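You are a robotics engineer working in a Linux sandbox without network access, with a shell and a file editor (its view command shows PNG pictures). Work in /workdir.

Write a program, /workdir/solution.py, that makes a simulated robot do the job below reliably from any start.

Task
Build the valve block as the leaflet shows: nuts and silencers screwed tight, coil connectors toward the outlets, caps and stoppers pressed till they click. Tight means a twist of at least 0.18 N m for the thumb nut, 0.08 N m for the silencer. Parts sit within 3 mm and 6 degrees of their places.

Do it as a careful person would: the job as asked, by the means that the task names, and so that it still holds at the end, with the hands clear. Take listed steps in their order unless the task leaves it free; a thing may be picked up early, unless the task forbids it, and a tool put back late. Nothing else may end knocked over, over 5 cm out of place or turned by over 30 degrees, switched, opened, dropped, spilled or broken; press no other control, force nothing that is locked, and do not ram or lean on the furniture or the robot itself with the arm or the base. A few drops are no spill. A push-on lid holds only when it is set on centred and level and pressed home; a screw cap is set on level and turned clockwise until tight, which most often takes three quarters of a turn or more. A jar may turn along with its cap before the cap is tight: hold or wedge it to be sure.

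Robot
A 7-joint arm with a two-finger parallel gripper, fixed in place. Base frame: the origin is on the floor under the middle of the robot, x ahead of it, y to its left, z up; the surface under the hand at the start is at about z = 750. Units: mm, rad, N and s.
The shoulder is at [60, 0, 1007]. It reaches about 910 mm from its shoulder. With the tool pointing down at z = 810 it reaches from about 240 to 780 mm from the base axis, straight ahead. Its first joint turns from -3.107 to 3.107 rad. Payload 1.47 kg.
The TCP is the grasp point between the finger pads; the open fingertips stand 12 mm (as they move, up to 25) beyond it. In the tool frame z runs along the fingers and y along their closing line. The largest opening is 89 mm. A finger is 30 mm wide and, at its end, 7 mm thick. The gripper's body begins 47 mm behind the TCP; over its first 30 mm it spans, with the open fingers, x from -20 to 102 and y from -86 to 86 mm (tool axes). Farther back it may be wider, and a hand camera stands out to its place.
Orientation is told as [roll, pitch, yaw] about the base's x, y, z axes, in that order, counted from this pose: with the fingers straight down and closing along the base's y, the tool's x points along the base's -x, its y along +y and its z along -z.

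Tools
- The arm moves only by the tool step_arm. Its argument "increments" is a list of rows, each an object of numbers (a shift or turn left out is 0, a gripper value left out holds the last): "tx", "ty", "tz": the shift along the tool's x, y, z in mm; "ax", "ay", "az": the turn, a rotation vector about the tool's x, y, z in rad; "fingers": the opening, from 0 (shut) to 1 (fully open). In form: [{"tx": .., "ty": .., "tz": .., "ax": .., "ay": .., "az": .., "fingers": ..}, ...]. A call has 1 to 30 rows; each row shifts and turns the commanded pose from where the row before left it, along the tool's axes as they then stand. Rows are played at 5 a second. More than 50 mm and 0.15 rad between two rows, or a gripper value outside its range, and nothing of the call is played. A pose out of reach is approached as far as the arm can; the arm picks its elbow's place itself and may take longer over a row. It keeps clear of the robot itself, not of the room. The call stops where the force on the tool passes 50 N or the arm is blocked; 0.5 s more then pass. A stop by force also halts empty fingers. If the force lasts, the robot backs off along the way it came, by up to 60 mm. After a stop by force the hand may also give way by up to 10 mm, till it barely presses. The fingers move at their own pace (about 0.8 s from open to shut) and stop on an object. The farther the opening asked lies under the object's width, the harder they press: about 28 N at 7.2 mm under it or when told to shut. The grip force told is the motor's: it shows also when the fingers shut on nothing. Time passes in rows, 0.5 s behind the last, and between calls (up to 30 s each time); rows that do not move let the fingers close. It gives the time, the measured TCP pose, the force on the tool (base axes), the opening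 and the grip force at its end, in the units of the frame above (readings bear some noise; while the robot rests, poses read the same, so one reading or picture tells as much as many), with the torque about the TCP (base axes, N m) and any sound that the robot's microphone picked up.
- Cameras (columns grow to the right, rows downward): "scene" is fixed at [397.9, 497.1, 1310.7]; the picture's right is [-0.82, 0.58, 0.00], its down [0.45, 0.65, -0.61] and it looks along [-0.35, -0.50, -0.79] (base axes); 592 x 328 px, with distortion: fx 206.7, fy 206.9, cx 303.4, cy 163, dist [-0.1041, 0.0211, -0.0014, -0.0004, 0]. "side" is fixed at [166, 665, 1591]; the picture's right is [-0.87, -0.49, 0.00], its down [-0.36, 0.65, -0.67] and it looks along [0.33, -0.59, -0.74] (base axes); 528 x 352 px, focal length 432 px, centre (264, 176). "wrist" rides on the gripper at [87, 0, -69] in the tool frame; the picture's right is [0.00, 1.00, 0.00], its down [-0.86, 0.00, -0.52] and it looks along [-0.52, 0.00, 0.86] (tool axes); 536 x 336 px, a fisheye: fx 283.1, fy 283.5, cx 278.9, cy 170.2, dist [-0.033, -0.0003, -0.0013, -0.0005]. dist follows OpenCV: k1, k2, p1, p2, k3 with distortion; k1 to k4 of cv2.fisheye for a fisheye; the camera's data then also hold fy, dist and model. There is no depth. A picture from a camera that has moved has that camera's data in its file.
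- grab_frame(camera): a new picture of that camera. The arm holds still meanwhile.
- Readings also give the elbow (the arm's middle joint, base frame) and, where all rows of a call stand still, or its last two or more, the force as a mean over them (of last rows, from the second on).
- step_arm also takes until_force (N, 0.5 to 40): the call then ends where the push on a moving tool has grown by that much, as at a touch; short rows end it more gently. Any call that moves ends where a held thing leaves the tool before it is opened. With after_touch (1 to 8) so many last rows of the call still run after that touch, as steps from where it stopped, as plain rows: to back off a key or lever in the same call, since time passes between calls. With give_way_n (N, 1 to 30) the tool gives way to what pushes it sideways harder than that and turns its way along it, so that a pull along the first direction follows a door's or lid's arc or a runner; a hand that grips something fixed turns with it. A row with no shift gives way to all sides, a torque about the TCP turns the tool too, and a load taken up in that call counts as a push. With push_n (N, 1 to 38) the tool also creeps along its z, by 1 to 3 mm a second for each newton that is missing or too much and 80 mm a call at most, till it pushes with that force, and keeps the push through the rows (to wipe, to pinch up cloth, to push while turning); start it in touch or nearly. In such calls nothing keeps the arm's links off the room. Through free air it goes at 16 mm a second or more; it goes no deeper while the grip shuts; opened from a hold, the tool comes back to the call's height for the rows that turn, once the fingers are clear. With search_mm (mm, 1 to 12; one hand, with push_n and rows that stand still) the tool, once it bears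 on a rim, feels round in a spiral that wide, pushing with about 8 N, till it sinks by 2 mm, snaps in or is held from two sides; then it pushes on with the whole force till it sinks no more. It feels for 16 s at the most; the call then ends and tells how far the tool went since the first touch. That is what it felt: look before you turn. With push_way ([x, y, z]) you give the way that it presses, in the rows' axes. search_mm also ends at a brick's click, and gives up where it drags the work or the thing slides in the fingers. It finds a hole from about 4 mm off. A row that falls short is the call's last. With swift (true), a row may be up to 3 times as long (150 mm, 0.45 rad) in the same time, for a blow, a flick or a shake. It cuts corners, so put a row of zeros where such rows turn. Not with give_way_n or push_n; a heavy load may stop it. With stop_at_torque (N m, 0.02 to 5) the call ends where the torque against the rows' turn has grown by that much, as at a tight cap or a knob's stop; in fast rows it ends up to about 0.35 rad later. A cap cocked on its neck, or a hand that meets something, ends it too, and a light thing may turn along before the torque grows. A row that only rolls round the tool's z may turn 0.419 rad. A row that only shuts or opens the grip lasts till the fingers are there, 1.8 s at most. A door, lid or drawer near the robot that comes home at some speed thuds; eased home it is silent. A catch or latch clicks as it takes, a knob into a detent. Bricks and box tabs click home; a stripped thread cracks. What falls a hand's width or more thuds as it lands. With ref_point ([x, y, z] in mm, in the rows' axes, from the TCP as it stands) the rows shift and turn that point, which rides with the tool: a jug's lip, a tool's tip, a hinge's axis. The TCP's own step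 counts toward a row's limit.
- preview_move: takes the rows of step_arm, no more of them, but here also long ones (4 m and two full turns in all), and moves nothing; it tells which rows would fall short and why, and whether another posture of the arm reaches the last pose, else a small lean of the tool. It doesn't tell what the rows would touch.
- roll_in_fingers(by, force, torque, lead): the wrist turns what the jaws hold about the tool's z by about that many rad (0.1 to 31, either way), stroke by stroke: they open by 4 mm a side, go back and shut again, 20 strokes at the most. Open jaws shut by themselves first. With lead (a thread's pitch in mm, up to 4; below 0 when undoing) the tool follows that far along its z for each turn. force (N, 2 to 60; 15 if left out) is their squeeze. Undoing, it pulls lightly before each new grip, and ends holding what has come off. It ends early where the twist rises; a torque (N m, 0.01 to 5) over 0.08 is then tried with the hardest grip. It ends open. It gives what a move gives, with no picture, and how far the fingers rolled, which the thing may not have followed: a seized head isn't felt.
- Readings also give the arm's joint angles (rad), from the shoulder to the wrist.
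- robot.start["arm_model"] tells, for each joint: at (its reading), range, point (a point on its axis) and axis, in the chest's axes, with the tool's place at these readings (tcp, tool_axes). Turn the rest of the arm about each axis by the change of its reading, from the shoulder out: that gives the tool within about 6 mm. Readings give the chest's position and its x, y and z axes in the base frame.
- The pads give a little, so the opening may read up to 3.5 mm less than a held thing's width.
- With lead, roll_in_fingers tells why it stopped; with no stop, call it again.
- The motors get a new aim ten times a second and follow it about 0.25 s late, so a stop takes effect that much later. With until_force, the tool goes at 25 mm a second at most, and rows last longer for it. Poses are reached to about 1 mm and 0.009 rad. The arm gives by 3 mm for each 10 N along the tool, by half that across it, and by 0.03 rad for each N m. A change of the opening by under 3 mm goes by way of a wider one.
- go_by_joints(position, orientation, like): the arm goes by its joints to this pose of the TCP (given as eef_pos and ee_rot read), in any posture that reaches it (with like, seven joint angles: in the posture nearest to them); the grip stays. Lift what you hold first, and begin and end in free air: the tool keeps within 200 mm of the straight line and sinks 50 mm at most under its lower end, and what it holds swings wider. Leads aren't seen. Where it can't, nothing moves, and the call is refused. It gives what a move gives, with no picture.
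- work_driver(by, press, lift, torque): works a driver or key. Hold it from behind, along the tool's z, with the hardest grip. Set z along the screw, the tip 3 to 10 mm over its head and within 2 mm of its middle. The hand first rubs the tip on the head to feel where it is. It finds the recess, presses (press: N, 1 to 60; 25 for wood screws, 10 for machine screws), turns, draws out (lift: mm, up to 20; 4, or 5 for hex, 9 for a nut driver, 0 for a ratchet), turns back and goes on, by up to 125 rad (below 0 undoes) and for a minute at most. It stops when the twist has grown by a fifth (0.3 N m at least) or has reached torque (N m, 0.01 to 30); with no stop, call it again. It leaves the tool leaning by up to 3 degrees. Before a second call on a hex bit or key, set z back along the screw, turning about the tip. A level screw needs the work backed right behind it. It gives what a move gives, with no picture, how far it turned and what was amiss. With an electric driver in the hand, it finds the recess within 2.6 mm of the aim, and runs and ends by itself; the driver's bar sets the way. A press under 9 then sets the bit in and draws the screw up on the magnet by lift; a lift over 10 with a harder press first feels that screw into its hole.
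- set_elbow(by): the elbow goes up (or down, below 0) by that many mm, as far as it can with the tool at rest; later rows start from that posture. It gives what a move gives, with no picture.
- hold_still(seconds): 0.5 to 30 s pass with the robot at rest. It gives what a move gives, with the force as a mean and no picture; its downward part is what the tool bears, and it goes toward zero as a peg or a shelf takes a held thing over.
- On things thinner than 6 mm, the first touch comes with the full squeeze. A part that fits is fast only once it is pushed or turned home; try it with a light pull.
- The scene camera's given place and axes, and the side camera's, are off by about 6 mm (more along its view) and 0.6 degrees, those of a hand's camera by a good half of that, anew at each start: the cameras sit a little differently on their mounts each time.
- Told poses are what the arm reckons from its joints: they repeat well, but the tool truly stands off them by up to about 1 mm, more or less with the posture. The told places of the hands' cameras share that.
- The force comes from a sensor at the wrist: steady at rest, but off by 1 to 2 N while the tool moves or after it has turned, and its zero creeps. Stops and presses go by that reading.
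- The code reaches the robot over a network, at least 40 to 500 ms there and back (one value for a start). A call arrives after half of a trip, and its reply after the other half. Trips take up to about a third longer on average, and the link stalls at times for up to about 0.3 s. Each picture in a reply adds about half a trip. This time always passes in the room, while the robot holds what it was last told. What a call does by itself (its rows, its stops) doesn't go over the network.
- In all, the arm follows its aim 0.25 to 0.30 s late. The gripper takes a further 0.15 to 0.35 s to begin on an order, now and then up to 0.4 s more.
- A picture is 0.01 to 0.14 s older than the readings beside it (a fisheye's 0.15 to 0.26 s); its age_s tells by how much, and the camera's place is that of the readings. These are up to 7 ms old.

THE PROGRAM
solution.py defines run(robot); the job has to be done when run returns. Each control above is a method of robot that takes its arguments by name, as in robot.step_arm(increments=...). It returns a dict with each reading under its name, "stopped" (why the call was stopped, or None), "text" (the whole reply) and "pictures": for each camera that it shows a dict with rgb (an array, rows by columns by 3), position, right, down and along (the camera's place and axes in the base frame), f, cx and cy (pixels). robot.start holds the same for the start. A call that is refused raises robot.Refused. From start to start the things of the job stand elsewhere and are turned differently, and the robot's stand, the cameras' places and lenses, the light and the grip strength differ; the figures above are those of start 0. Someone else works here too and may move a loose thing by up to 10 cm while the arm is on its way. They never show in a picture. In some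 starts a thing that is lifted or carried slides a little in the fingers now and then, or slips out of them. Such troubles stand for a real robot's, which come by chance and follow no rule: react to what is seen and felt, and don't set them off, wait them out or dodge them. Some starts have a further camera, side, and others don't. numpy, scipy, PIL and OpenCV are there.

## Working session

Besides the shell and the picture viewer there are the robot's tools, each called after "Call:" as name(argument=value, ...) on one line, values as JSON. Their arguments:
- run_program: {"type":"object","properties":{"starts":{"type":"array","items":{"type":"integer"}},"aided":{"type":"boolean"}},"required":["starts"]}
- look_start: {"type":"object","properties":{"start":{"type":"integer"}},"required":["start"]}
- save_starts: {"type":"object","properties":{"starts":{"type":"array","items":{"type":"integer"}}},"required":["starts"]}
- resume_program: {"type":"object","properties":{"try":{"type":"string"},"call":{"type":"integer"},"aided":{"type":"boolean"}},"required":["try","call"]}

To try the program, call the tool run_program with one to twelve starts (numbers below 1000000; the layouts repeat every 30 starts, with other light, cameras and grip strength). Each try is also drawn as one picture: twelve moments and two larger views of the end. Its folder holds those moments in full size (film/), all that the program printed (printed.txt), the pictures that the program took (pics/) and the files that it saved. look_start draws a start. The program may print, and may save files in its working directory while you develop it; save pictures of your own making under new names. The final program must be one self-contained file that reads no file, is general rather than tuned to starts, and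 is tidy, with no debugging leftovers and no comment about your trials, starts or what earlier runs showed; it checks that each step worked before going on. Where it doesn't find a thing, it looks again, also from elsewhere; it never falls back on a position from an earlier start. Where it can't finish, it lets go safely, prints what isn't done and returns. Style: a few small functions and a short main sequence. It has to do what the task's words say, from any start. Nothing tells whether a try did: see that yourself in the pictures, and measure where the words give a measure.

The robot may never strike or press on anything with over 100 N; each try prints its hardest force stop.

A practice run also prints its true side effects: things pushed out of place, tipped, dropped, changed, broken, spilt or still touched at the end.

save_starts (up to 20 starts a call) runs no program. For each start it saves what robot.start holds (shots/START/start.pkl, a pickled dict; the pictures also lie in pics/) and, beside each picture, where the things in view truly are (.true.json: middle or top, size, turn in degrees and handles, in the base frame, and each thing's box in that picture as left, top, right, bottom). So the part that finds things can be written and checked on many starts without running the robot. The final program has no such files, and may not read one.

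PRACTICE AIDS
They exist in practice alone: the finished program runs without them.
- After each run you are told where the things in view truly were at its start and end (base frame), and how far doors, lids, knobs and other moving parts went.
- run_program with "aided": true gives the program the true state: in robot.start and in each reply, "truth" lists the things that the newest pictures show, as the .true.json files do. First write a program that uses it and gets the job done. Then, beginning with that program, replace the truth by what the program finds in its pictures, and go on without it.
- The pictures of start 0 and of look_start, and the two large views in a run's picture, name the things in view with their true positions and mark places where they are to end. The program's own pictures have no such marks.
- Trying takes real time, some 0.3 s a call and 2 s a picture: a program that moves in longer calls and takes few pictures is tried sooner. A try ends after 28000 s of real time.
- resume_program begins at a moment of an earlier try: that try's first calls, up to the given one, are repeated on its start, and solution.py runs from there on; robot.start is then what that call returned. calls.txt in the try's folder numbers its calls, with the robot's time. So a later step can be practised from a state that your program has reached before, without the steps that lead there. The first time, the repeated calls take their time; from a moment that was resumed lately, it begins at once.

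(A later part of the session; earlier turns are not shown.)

View /workdir/tmp/a.png

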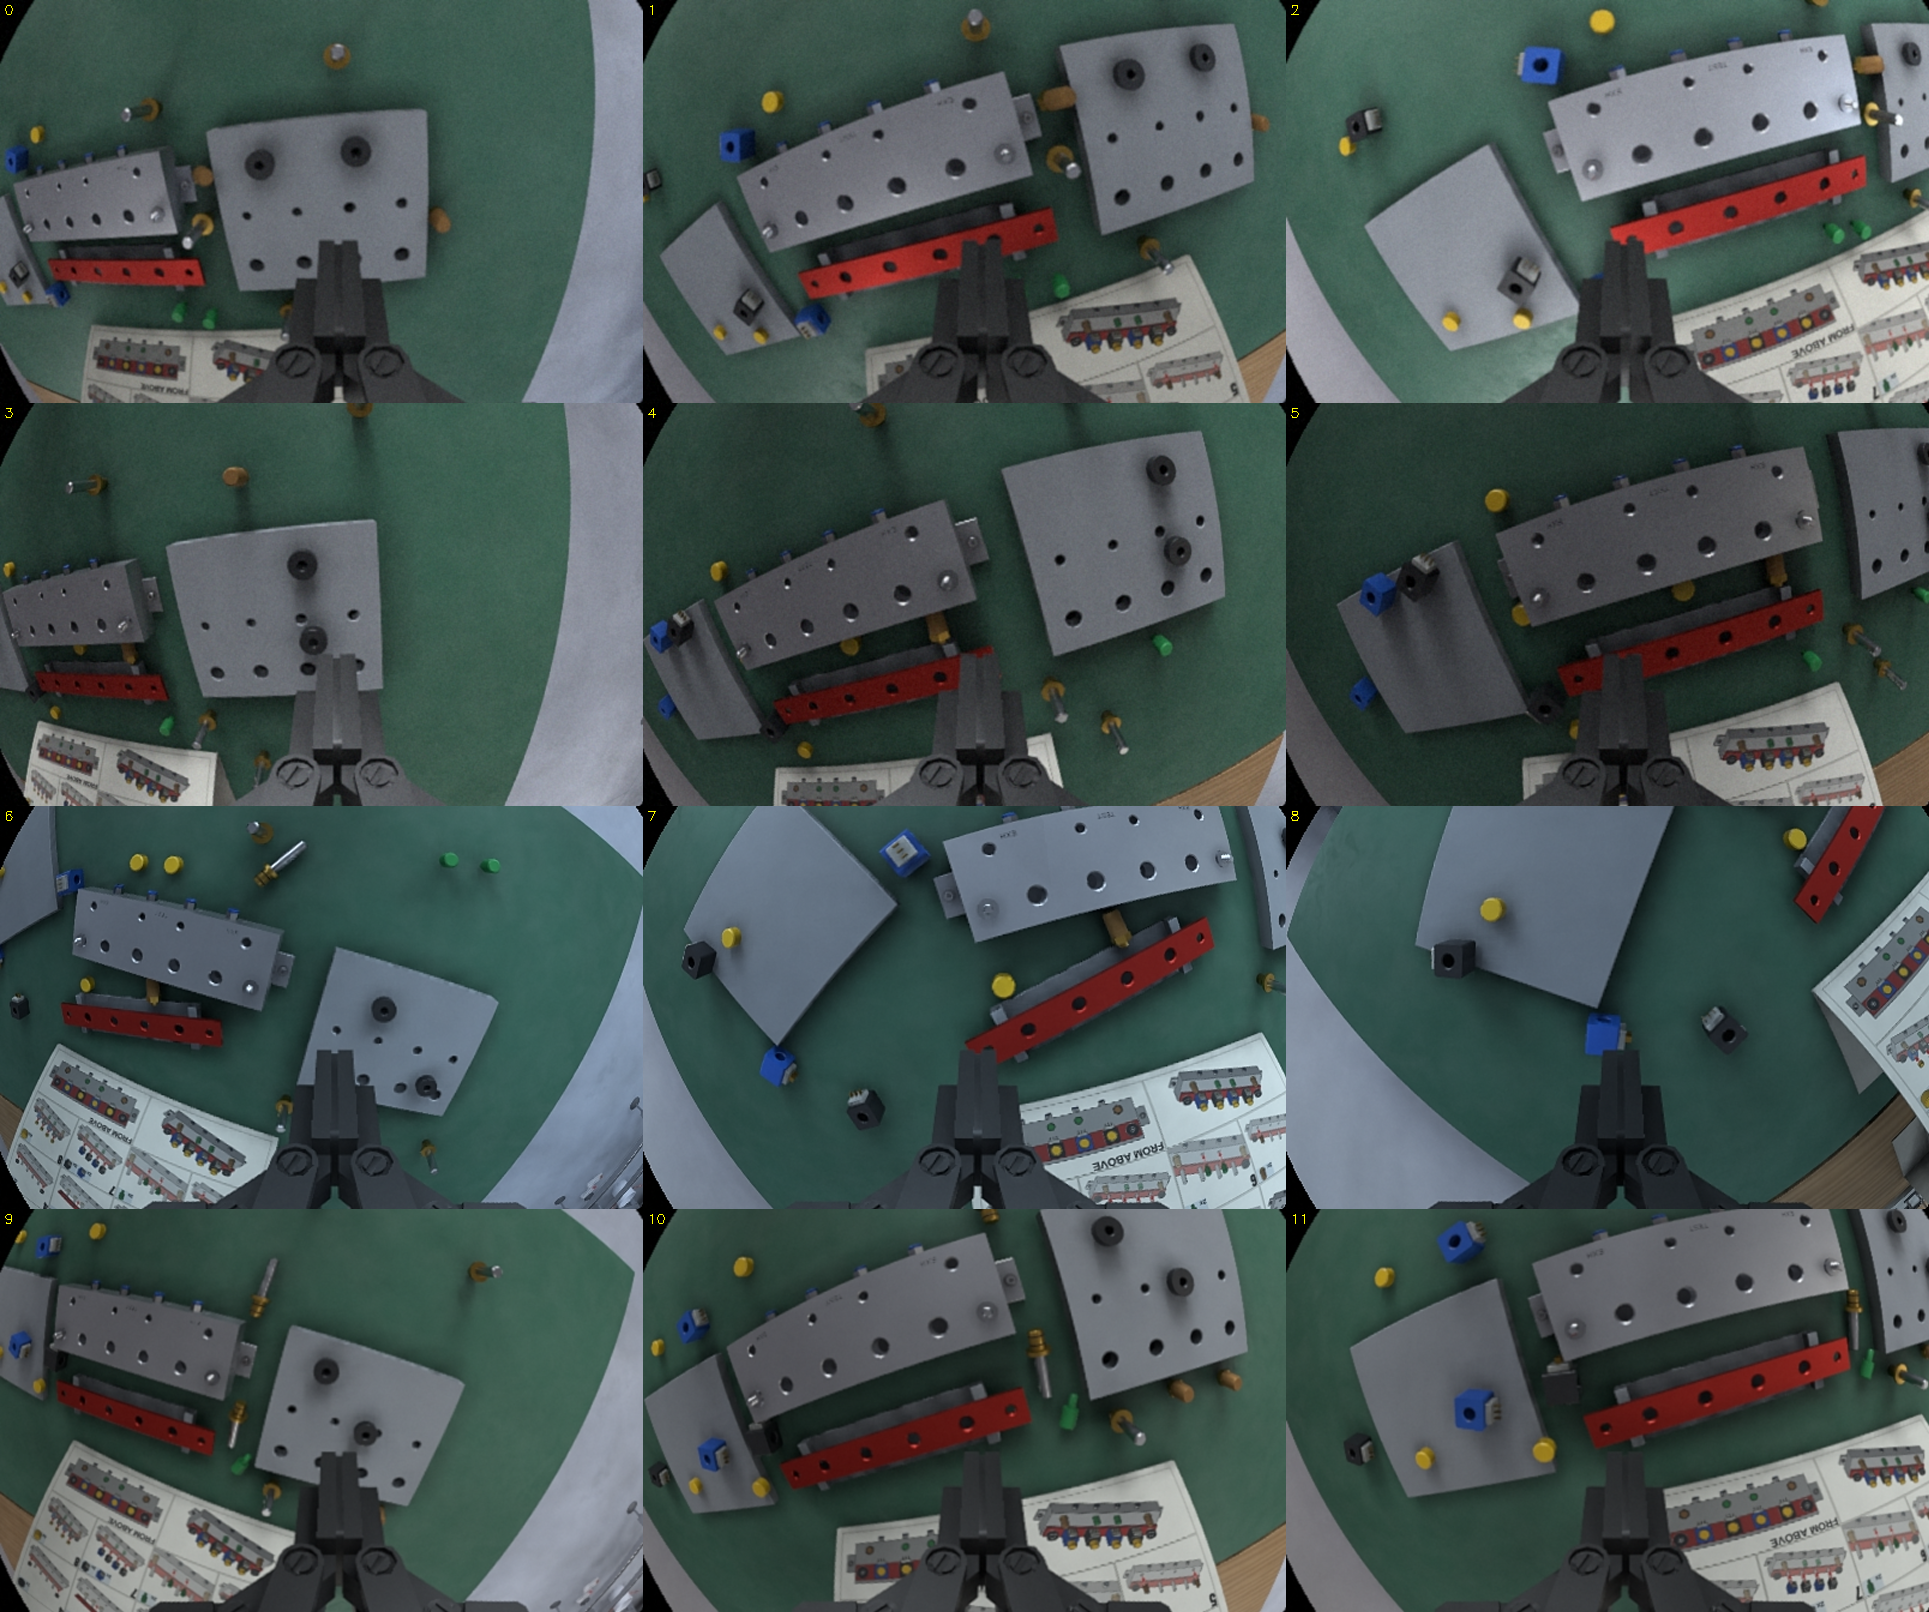

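View /workdir/tmp/b.png

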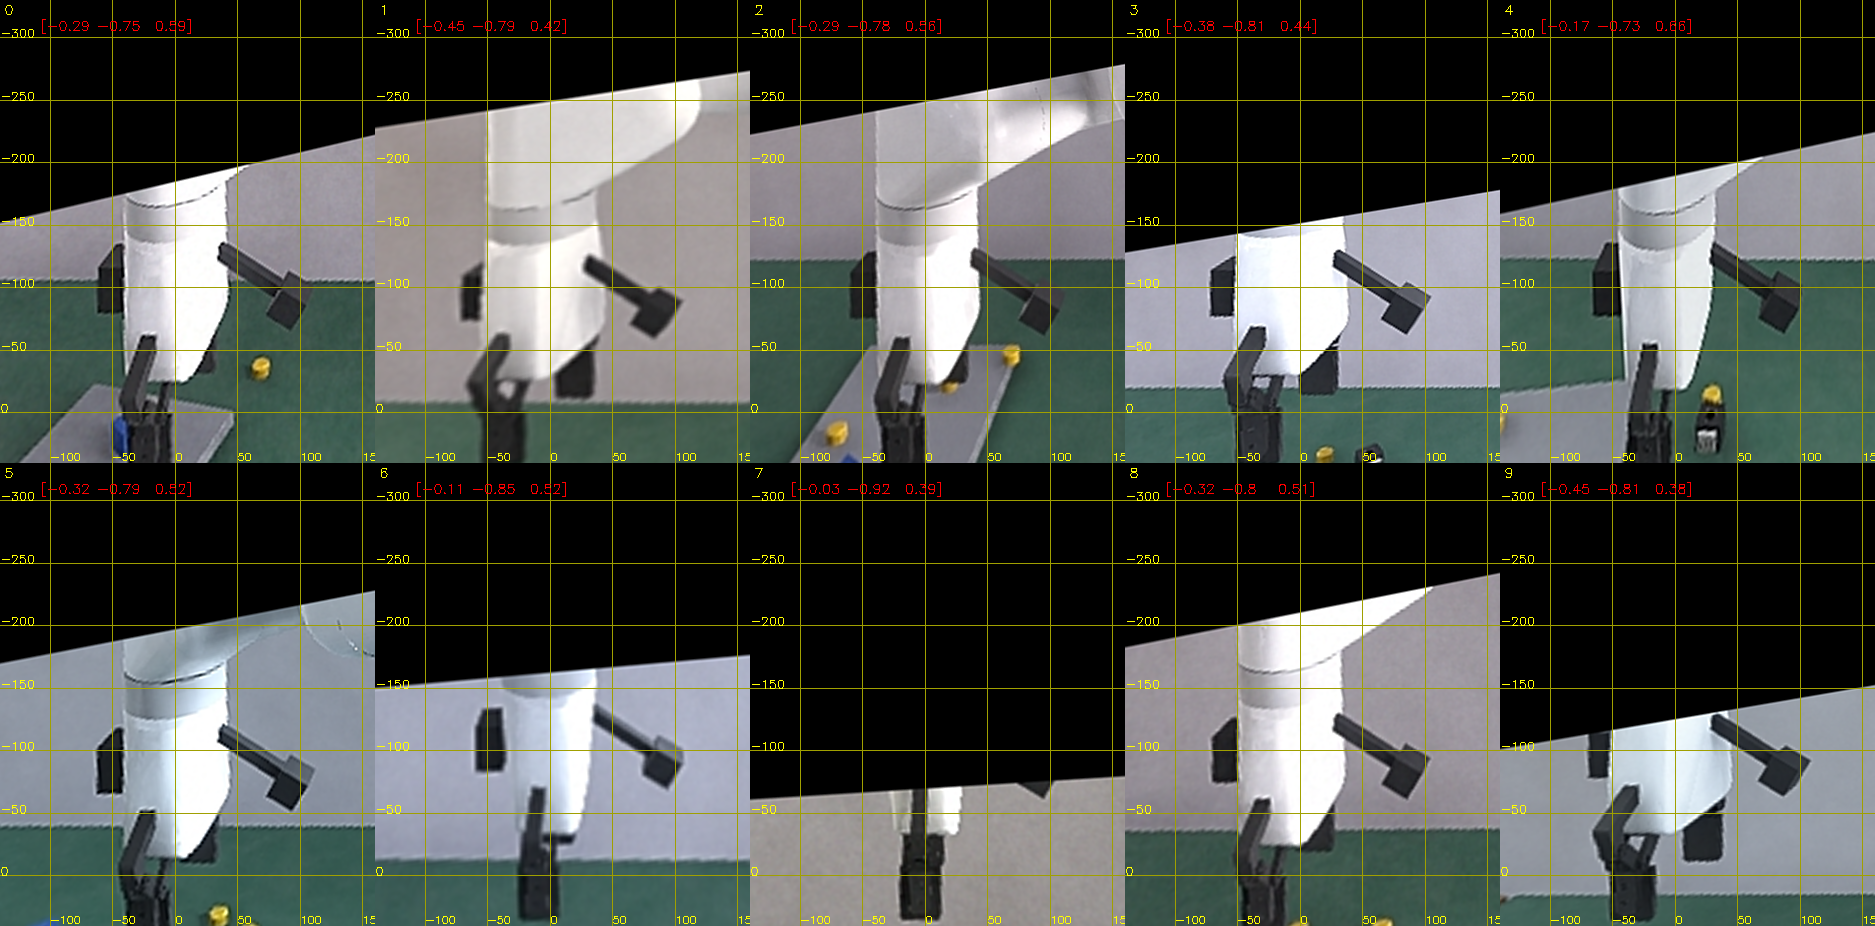

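```bash
cd /workdir; ls; ls dev tmp runs; wc -l dev/*.py; cat dev/base1.py
```

```text
dev
pics
runs
shots
solution.py
start0
tmp
dev:
base0.py
base1.py
geo.py

runs:
002_start1
004_start0
005_start0
006_start0
007_start0
008_start0
009_start12
009_start14
009_start18
009_start7

tmp:
a.png
b.png
lst.py
mont.py
t1.py
t2.py
t3.py
t4.py
t5.py
t6.py
t7.py
t8.py
up.py
   32 dev/base0.py
   56 dev/base1.py
   99 dev/geo.py
  187 total
import numpy as np, pickle, time, os, sys
from scipy.spatial.transform import Rotation as Rot
np.set_printoptions(precision=2,suppress=True,linewidth=170)
R0=np.diag([-1.,1,-1])
LOG=open('log.txt','w',buffering=1)
def log(*a): print(*a,file=LOG)
def rot_of(r): return Rot.from_euler('xyz',r['ee_rot']).as_matrix()@R0
def ori(yaw=0,pitch=0,roll=0): return Rot.from_euler('xyz',[roll,pitch,yaw]).as_matrix()@R0
def tip(w): return np.interp(w,[0,12.8,26.8,40,52.8,88.8],[24.7,25,24.8,23.8,22,12])
SKIP={'stopped','text','clock','eef_pos','ee_rot','ft_force','ft_torque','grip_width','grip_force','joint angles','elbow',"joints allow a turn about the tool's z of",'chest position','chest axes','truth','pictures'}
class Arm:
    def __init__(s,robot):
        s.robot=robot; s.last=robot.start; s.log=[]; s.cp=s.p; s.cR=s.R
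    @property
    def p(s): return np.array(s.last['eef_pos'],float)
    @property
    def R(s): return rot_of(s.last)
    def took(s,r,tag):
        s.last=r
        log(tag,r['eef_pos'],r['ee_rot'],'F',r['ft_force'],'T',r['ft_torque'],'w',r['grip_width'],r['grip_force'],'cmd-meas',s.cp-s.p,'t',r['clock'],'|',(r['stopped'] or '')[:60],{k:v for k,v in r.items() if k not in SKIP and not k.startswith(('stopped in','mean'))} or '') if tag!='go' or r['stopped'] else 0
        return r
    def sync(s): s.cp=s.p; s.cR=s.R
    def rows(s,p,R,step=45,turn=0.14):
        Ra=s.cR
        rv=Rot.from_matrix(Ra.T@R).as_rotvec(); d=np.asarray(p,float)-s.cp
        n=int(max(1,np.ceil(np.linalg.norm(d)/step),np.ceil(np.linalg.norm(rv)/turn)))
        out=[]
        for i in range(n):
            t=(Ra@Rot.from_rotvec(rv*i/n).as_matrix()).T@d/n
            out.append(dict(tx=t[0],ty=t[1],tz=t[2],ax=rv[0]/n,ay=rv[1]/n,az=rv[2]/n))
        s.cp=np.array(p,float); s.cR=R
        return [{k:float(v) for k,v in r.items()} for r in out]
    def go(s,*pts,R=None,w=None,step=45,tag='go',rest=1,**kw):
        rows=[]
        for p in pts: rows+=s.rows(p,s.cR if R is None else R,step)
        if w is not None: rows[0]['fingers']=w/88.8
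        rows+=[dict(tx=0.)]*rest
        for i in range(0,len(rows),30):
            s.took(s.robot.step_arm(increments=rows[i:i+30],**kw),tag)
            if s.last['stopped']: break
        if s.last['stopped'] or 'push_n' in kw or np.linalg.norm(s.cp-s.p)>2.5: s.sync()
        return s.last
    def dz(s,d,**k): return s.go(s.cp+[0,0,d],**k)
    def still(s,n=2,tag='still',**kw):
        s.took(s.robot.step_arm(increments=[dict(tx=0.)]*n,**kw),tag)
        if kw: s.sync()
    def grip(s,w): s.took(s.robot.step_arm(increments=[dict(fingers=w/88.8)]),'grip')
    def over(s,p,R=None,z=920,**k):
        s.go([s.cp[0],s.cp[1],z],rest=0); s.go([p[0],p[1],z],p,R=R,**k)
    def snap(s,cam='wrist'):
        r=s.robot.grab_frame(camera=cam); r['read']=s.last; s.log.append(r); pickle.dump(s.log,open('log.pkl','wb')); return r
    def truth(s,near,r=None):
        r=r or s.snap()
        t=min(r['truth'],key=lambda t:np.linalg.norm(np.array(t['centre'])-near)); log('TRUTH',t['name'],t['centre'],t['yaw'],t['tilt'],t['foot_top_z'])
    def roll(s,**k):
        s.took(s.robot.roll_in_fingers(**k),'roll'); s.sync()
```

```bash
cd /workdir; cat dev/geo.py; cat solution.py | tail -60; cat tmp/mont.py
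```

```text
import numpy as np, cv2, pickle
from scipy.spatial.transform import Rotation as Rot
class View:
    def __init__(s,pic,corr=np.zeros(6)):
        s.pic=pic; s.rgb=pic['rgb']
        A=np.array([pic['right'],pic['down'],pic['along']]).T
        u,_,vt=np.linalg.svd(A); s.A0=u@vt; s.c0=np.array(pic['position'],float)
        s.f=np.array([pic['f'],pic.get('fy',pic['f'])]); s.c=np.array([pic['cx'],pic['cy']]); s.k=np.array(pic.get('dist',[0]*5)); s.model=pic.get('model')
        s.set(corr)
    def set(s,corr):
        s.A=s.A0@Rot.from_rotvec(corr[3:]).as_matrix(); s.p=s.c0+s.A0@corr[:3]
    def proj(s,X):
        q=(np.asarray(X,float)-s.p)@s.A
        if s.model=='fisheye':
            r=np.hypot(q[...,0],q[...,1])+1e-9; t=np.arctan2(r,q[...,2]); t2=t*t; k=s.k
            d=t*(1+t2*(k[0]+t2*(k[1]+t2*(k[2]+t2*k[3]))))/r
            return q[...,:2]*d[...,None]*s.f+s.c
        x=q[...,:2]/q[...,2:]; r2=(x**2).sum(-1)[...,None]; k=s.k
        return x*(1+k[0]*r2+k[1]*r2*r2)*s.f+s.c
    def ray(s,uv):
        x=(np.asarray(uv,float)-s.c)/s.f; d=np.hypot(x[...,0],x[...,1])+1e-9
        if s.model=='fisheye':
            t=d.copy(); k=s.k
            for _ in range(8):
                t2=t*t; t=d/(1+t2*(k[0]+t2*(k[1]+t2*(k[2]+t2*k[3]))))
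            v=np.concatenate([x*(np.sin(t)/d)[...,None],np.cos(t)[...,None]],-1)
        else:
            v=np.concatenate([x,np.ones_like(d)[...,None]],-1); v/=np.linalg.norm(v,axis=-1,keepdims=True)
        return v@s.A.T
    def hit(s,uv,z):
        d=s.ray(uv); return s.p+d*((z-s.p[2])/d[...,2])[...,None]
    def warp(s,X,img=None):
        uv=s.proj(X).astype(np.float32)
        return cv2.remap(s.rgb if img is None else img,uv[...,0],uv[...,1],cv2.INTER_CUBIC)
    def ortho(s,x0,x1,y0,y1,z,res=0.5):
        xs=np.arange(x0,x1,res); ys=np.arange(y0,y1,res)
        X=np.stack(list(np.meshgrid(xs,ys,indexing='ij'))+[np.full((len(xs),len(ys)),z)],-1)
        return s.warp(X)
def save(f,rgb): cv2.imwrite(f,rgb[...,::-1])
def tri(views,uvs):
    A=np.zeros((3,3)); b=np.zeros(3)
    for v,uv in zip(views,uvs):
        d=v.ray(uv); P=np.eye(3)-np.outer(d,d); A+=P; b+=P@v.p
    return np.linalg.solve(A,b)
from scipy.optimize import least_squares
def sample(img,uv):
    uv=uv.astype(np.float32); sh=uv.shape[:-1]; u=uv.reshape(-1,1,2) if uv.ndim!=3 else uv
    o=cv2.remap(img,u[...,0],u[...,1],cv2.INTER_LINEAR)
    return o.reshape(sh+img.shape[2:])
def edges(v,X,T,reach):
    if not hasattr(v,'f32'): v.f32=cv2.GaussianBlur(v.rgb.astype(np.float32),(0,0),0.7)
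    uv=v.proj(X); t=v.proj(X+T*0.1)-uv; t/=np.linalg.norm(t,axis=1,keepdims=True)+1e-12; n=t[:,::-1]*[1,-1]
    s=np.arange(-reach-1,reach+1.01,0.5)
    P=sum(sample(v.f32,uv[:,None]+n[:,None]*s[:,None]+t[:,None]*k) for k in(-1,0,1))/3
    g=np.linalg.norm(P[:,2:]-P[:,:-2],axis=2); s=s[1:-1]
    i=np.argmax((g*np.exp(-0.5*(s/reach)**2))[:,1:-1],1)+1; r=np.arange(len(i))
    a,b,c=g[r,i-1],g[r,i],g[r,i+1]
    off=s[i]+0.5*np.clip(0.5*(a-c)/np.minimum(a-2*b+c,-1e-6),-1,1)
    h,w=v.rgb.shape[:2]
    ok=(uv[:,0]>8)&(uv[:,0]<w-8)&(uv[:,1]>8)&(uv[:,1]<h-8)&(np.hypot(*(uv-v.c).T)<255)&(b>4)
    return uv+n*off[:,None],n,ok*np.minimum(b/15,1)
def circle(c,r,n=16):
    a=np.arange(n)*2*np.pi/n; e=np.stack([np.cos(a),np.sin(a),0*a],1)
    return np.array(c)+r*e,np.stack([-np.sin(a),np.cos(a),0*a],1)
def line(a,b,n):
    a=np.array(a,float); b=np.array(b,float); t=(np.arange(n)+.5)/n
    return a+(b-a)*t[:,None],np.tile((b-a)/np.linalg.norm(b-a),(n,1))
def rect(x0,x1,y0,y1,z,n=20):
    c=[(x0,y0,z),(x1,y0,z),(x1,y1,z),(x0,y1,z)]
    return join([line(c[i],c[(i+1)%4],n) for i in range(4)])
def join(L): return np.concatenate([l[0] for l in L]),np.concatenate([l[1] for l in L])
def rz(a): return Rot.from_rotvec([0,0,a]).as_matrix()
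def fit(model,x,views,reaches=(8,5,3,2,2),calib=False,scale=0.5,verbose=True):
    x=np.array(x,float)
    for reach in reaches:
        if calib: [v.set(x[-6:]) for v in views]
        X,T=model(x); E=[edges(v,X,T,reach) for v in views]
        def res(x):
            if calib: [v.set(x[-6:]) for v in views]
            X,_=model(x)
            return np.concatenate([((v.proj(X)-q)*n).sum(1)*w for v,(q,n,w) in zip(views,E)])
        o=least_squares(res,x,loss='cauchy',f_scale=max(scale,reach/4),x_scale='jac'); x=o.x
    r=res(x); 
    if verbose: print('med',np.median(np.abs(r[r!=0])),'n',(r!=0).sum())
    return x
def draw(v,X,k=3,box=None,col=(0,255,255)):
    im=cv2.resize(v.rgb[...,::-1].copy(),None,fx=k,fy=k,interpolation=cv2.INTER_CUBIC)
    for p in v.proj(X):
        if np.all(np.abs(p)<3000): cv2.circle(im,tuple(((p+.5)*k-.5).round().astype(int)),1,col,-1)
    if box is not None: im=im[int(box[1]*k):int(box[3]*k),int(box[0]*k):int(box[2]*k)]
    return im
R0=np.diag([-1.,1,-1])
def load(run,corr=np.zeros(6)):
    L=pickle.load(open(run+'/log.pkl','rb')); V=[]
    for r in L:
        v=View(r['pictures']['wrist']); R=Rot.from_euler('xyz',r['read']['ee_rot']).as_matrix()@R0
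        v.c0=r['read']['eef_pos']+R@[86.8,0,-70]; v.A0=R@Rot.from_rotvec([-.4255,-.4263,1.529]).as_matrix(); v.set(corr); v.R=R; v.tcp=np.array(r['read']['eef_pos']); v.read=r['read']; V.append(v)
    return V
C0=np.array([1.293,1.03,2.028,-0.001,0.006,0])
SKIP={'stopped','text','clock','eef_pos','ee_rot','ft_force','ft_torque','grip_width','grip_force','joint angles','elbow',"joints allow a turn about the tool's z of",'chest position','chest axes','truth','pictures'}
class Arm:
    def __init__(s,robot):
        s.robot=robot; s.last=robot.start; s.log=[]; s.cp=s.p; s.cR=s.R
    @property
    def p(s): return np.array(s.last['eef_pos'],float)
    @property
    def R(s): return rot_of(s.last)
    def took(s,r,tag):
        s.last=r
        log(tag,r['eef_pos'],r['ee_rot'],'F',r['ft_force'],'T',r['ft_torque'],'w',r['grip_width'],r['grip_force'],'cmd-meas',s.cp-s.p,'t',r['clock'],'|',(r['stopped'] or '')[:60],{k:v for k,v in r.items() if k not in SKIP and not k.startswith(('stopped in','mean'))} or '') if tag!='go' or r['stopped'] else 0
        return r
    def sync(s): s.cp=s.p; s.cR=s.R
    def rows(s,p,R,step=45,turn=0.14):
        Ra=s.cR
        rv=Rot.from_matrix(Ra.T@R).as_rotvec(); d=np.asarray(p,float)-s.cp
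        n=int(max(1,np.ceil(np.linalg.norm(d)/step),np.ceil(np.linalg.norm(rv)/turn)))
        out=[]
        for i in range(n):
            t=(Ra@Rot.from_rotvec(rv*i/n).as_matrix()).T@d/n
            out.append(dict(tx=t[0],ty=t[1],tz=t[2],ax=rv[0]/n,ay=rv[1]/n,az=rv[2]/n))
        s.cp=np.array(p,float); s.cR=R
        return [{k:float(v) for k,v in r.items()} for r in out]
    def go(s,*pts,R=None,w=None,step=45,tag='go',rest=1,**kw):
        rows=[]
        for p in pts: rows+=s.rows(p,s.cR if R is None else R,step)
        if w is not None: rows[0]['fingers']=w/88.8
        rows+=[dict(tx=0.)]*rest
        for i in range(0,len(rows),30):
            s.took(s.robot.step_arm(increments=rows[i:i+30],**kw),tag)
            if s.last['stopped']: break
        if s.last['stopped'] or 'push_n' in kw or np.linalg.norm(s.cp-s.p)>2.5: s.sync()
        return s.last
    def dz(s,d,**k): return s.go(s.cp+[0,0,d],**k)
    def still(s,n=2,tag='still',**kw):
        s.took(s.robot.step_arm(increments=[dict(tx=0.)]*n,**kw),tag)
        if kw: s.sync()
    def grip(s,w): s.took(s.robot.step_arm(increments=[dict(fingers=w/88.8)]),'grip')
    def over(s,p,R=None,z=920,**k):
        s.go([s.cp[0],s.cp[1],z],rest=0); s.go([p[0],p[1],z],p,R=R,**k)
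    def snap(s,cam='wrist'):
        r=s.robot.grab_frame(camera=cam); r['read']=s.last; s.log.append(r); pickle.dump(s.log,open('log.pkl','wb')); return r
    def truth(s,near,r=None):
        r=r or s.snap()
        t=min(r['truth'],key=lambda t:np.linalg.norm(np.array(t['centre'])-near)); log('TRUTH',t['name'],t['centre'],t['yaw'],t['tilt'],t['foot_top_z'])
    def roll(s,**k):
        s.took(s.robot.roll_in_fingers(**k),'roll'); s.sync()
def run(robot):
    a=Arm(robot); log('T0',time.time())
    def to(p,R):
        rv=Rot.from_matrix(R@R0.T).as_euler('xyz')
        j1=np.arctan2(p[1],p[0]-60)
        like=[j1,0.3,0,1.5,0,1.2,(j1-rv[2]-2.356+np.pi)%(2*np.pi)-np.pi]
        a.took(robot.go_by_joints(position=[float(x) for x in p],orientation=[float(x) for x in rv],like=like),'joints'); a.sync(); log(a.last['joint angles'])
    a.go(a.p+[0,0,10],w=0)
    to([450,0,1080],ori(-0.3,0.1))
    a.still(1); a.snap()
    for p,R in [([500,-250,1050],ori(-0.5,0.15)),([500,250,1050],ori(0.3,0.15)),([620,350,980],ori(-0.3,0.2)),([620,100,980],ori(-0.3,0.2)),([620,-100,980],ori(-0.3,0.2)),([620,-350,980],ori(-0.9,0.2))]:
        a.go(p,R=R,rest=2); a.snap(); log(a.last['joint angles'],a.last['clock'],time.time())
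    log('T1',time.time())
import cv2,sys,numpy as np
def mont(files,dst,cols=2,k=1.5,labels=None):
    ims=[]
    for i,f in enumerate(files):
        im=cv2.imread(f) if isinstance(f,str) else f
        im=cv2.resize(im,None,fx=k,fy=k,interpolation=cv2.INTER_CUBIC)
        cv2.putText(im,(labels[i] if labels else (f if isinstance(f,str) else str(i)))[-40:],(4,14),0,0.45,(0,255,255),1)
        ims.append(im)
    h=max(i.shape[0] for i in ims); w=max(i.shape[1] for i in ims)
    rows=(len(ims)+cols-1)//cols
    M=np.zeros((rows*h,cols*w,3),np.uint8)
    for i,im in enumerate(ims):
        M[i//cols*h:i//cols*h+im.shape[0],i%cols*w:i%cols*w+im.shape[1]]=im
    cv2.imwrite(dst,M)
if __name__=='__main__':
    mont(sys.argv[4:],sys.argv[1],int(sys.argv[2]),float(sys.argv[3]))
```

View /workdir/start0/pics/000_wrist.png

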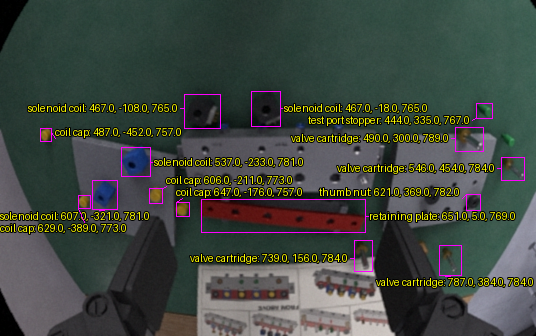

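```bash
cd /workdir; ls runs/009_start12 runs/009_start12/pics shots/12 shots/12/pics; cat runs/009_start12/log.txt | cut -c1-250; python3 tmp/mont.py tmp/a.png 2 1.3 runs/009_start12/pics/*wrist.png; cat tmp/t8.py; cat tmp/t2.py
```

```text
runs/009_start12:
calls.txt
film
film.png
log.pkl
log.txt
pics
printed.txt
solution.py

runs/009_start12/pics:
000_scene.json
000_scene.png
000_side.json
000_side.png
000_wrist.json
000_wrist.png
005_wrist.json
005_wrist.png
008_wrist.json
008_wrist.png
010_wrist.json
010_wrist.png
013_wrist.json
013_wrist.png
015_wrist.json
015_wrist.png
018_wrist.json
018_wrist.png
020_wrist.json
020_wrist.png

shots/12:
pics
start.pkl

shots/12/pics:
000_scene.json
000_scene.png
000_scene.true.json
000_side.json
000_side.png
000_side.true.json
000_wrist.json
000_wrist.png
000_wrist.true.json
T0 1798008628.8324757
joints [450.3, -0.2, 1080.4] [0.0, 0.099, -0.299] F [-0.1, -0.2, -0.3] T [0.03, -0.01, 0.0] w 0.0 21.2 cmd-meas [ -66.1 -179.4   21.4] t 8.3 |  
[0.59, -0.257, -0.525, 1.927, -0.089, 1.531, -2.751]
still [450.2, -0.2, 1080.3] [0.0, 0.099, -0.299] F [-0.2, -0.1, -0.3] T [0.02, -0.02, 0.0] w 0.0 21.5 cmd-meas [0.1 0.  0.1] t 9.5 |  
[1.677, -1.065, -1.295, 1.415, -0.993, 2.009, -2.503] 13.9 1798008643.0881438
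[2.651, -0.913, -1.433, 1.44, -0.82, 1.868, -2.356] 18.4 1798008647.6227431
[3.067, -1.084, -1.62, 0.946, -0.976, 1.908, -2.103] 20.8 1798008651.0536354
[2.517, -1.101, -1.552, 1.236, -0.96, 1.85, -2.152] 23.9 1798008654.2484276
[2.217, -1.107, -1.548, 1.196, -1.018, 1.916, -2.494] 26.9 1798008658.034189
[2.443, -1.178, -1.787, 0.346, -1.133, 2.046, -2.662] 29.7 1798008661.6006176
T1 1798008661.6007125
import sys; sys.path+=['dev','tmp']
from geo import *; from mont import mont
np.set_printoptions(precision=3,suppress=True,linewidth=150)
V=load('runs/005_start0',C0); V6=load('runs/006_start0',C0)
def P(x): return rz(x[3]),np.array([x[0],x[1],x[2]])
def leaf(x):
    R=rz(x[3])@Rot.from_rotvec([0,-x[4],0]).as_matrix(); X,T=rect(0,x[5],-x[6]/2,x[6]/2,0,30); return X@R.T+x[:3],T@R.T
# initial corners
k=1/0.7
c=[[(507-375,1033-940),(659-375,1028-940),(509-375,1139-940)],[(863-750,1054-940),(990-750,1019-940),(879-750,1142-940)],[(1297-1125,1032-940),(1420-1125,1039-940),(1285-1125,1141-940)]]
C=[tri(V[20:23],[np.array(c[i][j])*k for i in range(3)]) for j in range(3)]; print(np.array(C))
e=C[1]-C[0]; u=C[2]-C[0]
x=fit(leaf,list((C[0]+C[1])/2)+[np.arctan2(-e[0],e[1]),np.arcsin(u[2]/np.linalg.norm(u)),np.linalg.norm(u),np.linalg.norm(e)],V[20:23]+[V[10],V[12],V[13],V[6]]); print('leaf',x)
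R=rz(x[3])@Rot.from_rotvec([0,-x[4],0]).as_matrix()
us=np.arange(x[5]+10,-10,-.5); vs=np.arange(x[6]/2+10,-x[6]/2-10,-.5); uu,vv=np.meshgrid(us,vs,indexing='ij')
im=V[20].warp(np.stack([uu,vv,0*uu],-1)@R.T+x[:3])[...,::-1].copy(); print(us[0],vs[0])
def rack(x):
    X,T=join([rect(-x[4]/2,x[4]/2,-x[5]/2,x[5]/2,0)]+[circle((x[6],x[7]*k,0),x[8]) for k in(-1.5,-.5,.5,1.5)]+[circle((x[9],x[7]*k,0),x[10] if k>0 else x[11]) for k in(-1.5,.5,1.5)]); R,p=P(x); return X@R.T+p,T@R.T
print('rack',fit(rack,[590,286,774,0.072,180,210,58,52,8,0,5.5,4.5],V[14:17]))
def tray(x):
    X,T=rect(-x[4]/2,x[4]/2,-x[5]/2,x[5]/2,0); R,p=P(x); return X@R.T+p,T@R.T
print('tray',fit(tray,[616,-289,766,-0.225,200,208],V[17:20]))
def plate(x):
    X,T=join([rect(-x[4]/2,x[4]/2,-x[5]/2,x[5]/2,0)]+[circle((0,x[6]*k,0),x[7]) for k in(-1.5,-.5,.5,1.5)]+[circle((0,k*x[8],0),x[9]) for k in(-1,1)]); R,p=P(x); return X@R.T+p,T@R.T
xp=fit(plate,[651,5,772,-0.14,34,280,54,7,123,5],V[:13]); print('plate',xp)
def bars(x):
    X,T=join([rect(-x[4]/2,x[4]/2,k*x[5]-x[6]/2,k*x[5]+x[6]/2,0,8) for k in(-1,1)]); R,p=P(x); m=abs(X[:,0])>22; return X[m]@R.T+p,T[m]@R.T
print('bars',fit(bars,[651,5,766,-0.14,58,97,12],V[:13],reaches=(3,2,2)))
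def base(x):
    X,T=join([line((k*x[0]/2,-80,x[1]),(k*x[0]/2,80,x[1]),20) for k in (-1,1)]); R,p=P(xp); p[2]=750; return X@R.T+p,T@R.T
print('base',fit(base,[58,4],V[:13],reaches=(3,2,2)))
def stud(x):
    X,T=join([circle((565.7,k*x[0],x[1]),x[2]) for k in(-1,1)]); return X,T
print('collar',fit(stud,[123,786,8],V[1:12],reaches=(2,2)))
V8=load('runs/008_start0',C0)
mont([im],'tmp/a.png',1,1)
mont([v.rgb[60:336,130:430,::-1].copy() for v in [V8[i] for i in (0,1,2,5,6,7,8,9,-10,-9,-8,-6,-5,-4,-2,-1)]],'tmp/b.png',6,1.05)
print(len(V8))
import sys; sys.path+=['dev','tmp']
from geo import *; from mont import mont
np.set_printoptions(precision=3,suppress=True,linewidth=150)
L=pickle.load(open('runs/005_start0/log.pkl','rb'))
R0=np.diag([-1.,1,-1])
def model(x):
    cx,cy,z,yaw,l,w,bx,sp,br,px,ey,er,tr=x[:13]
    P=[rect(-w/2,w/2,-l/2,l/2,0)]+[circle((bx,sp*k,0),br) for k in(-1.5,-.5,.5,1.5)]+[circle((px,s*ey,0),er,10) for s in(-1,1)]+[circle((px,s*sp/2,0),tr,10) for s in(-1,1)]
    X,T=join(P); return X@rz(yaw).T+[cx,cy,z],T@rz(yaw).T
for mode in (0,1):
    V=[View(r['pictures']['wrist']) for r in L]
    if mode:
        for r,v in zip(L,V):
            R=Rot.from_euler('xyz',r['read']['ee_rot']).as_matrix()@R0
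            v.c0=r['read']['eef_pos']+R@[86.8,0,-70]; v.A0=R@Rot.from_rotvec([-.4255,-.4263,1.529]).as_matrix(); v.set(np.zeros(6))
    x=fit(model,[543,-2,786,0,283,89,20,53.3,8,-27,106,6,5]+[0]*6,V[:14],calib=True)
    print(x)
    for v in V[:14]:
        y=fit(lambda y:model(np.r_[y,x[4:]]),x[:4],[v],reaches=(3,2),verbose=False); print(y-x[:4])
    print('cam in tool',[np.round((Rot.from_euler('xyz',r['read']['ee_rot']).as_matrix()@R0).T@(v.p-r['read']['eef_pos']),2) for r,v in zip(L[:1],V)])
```

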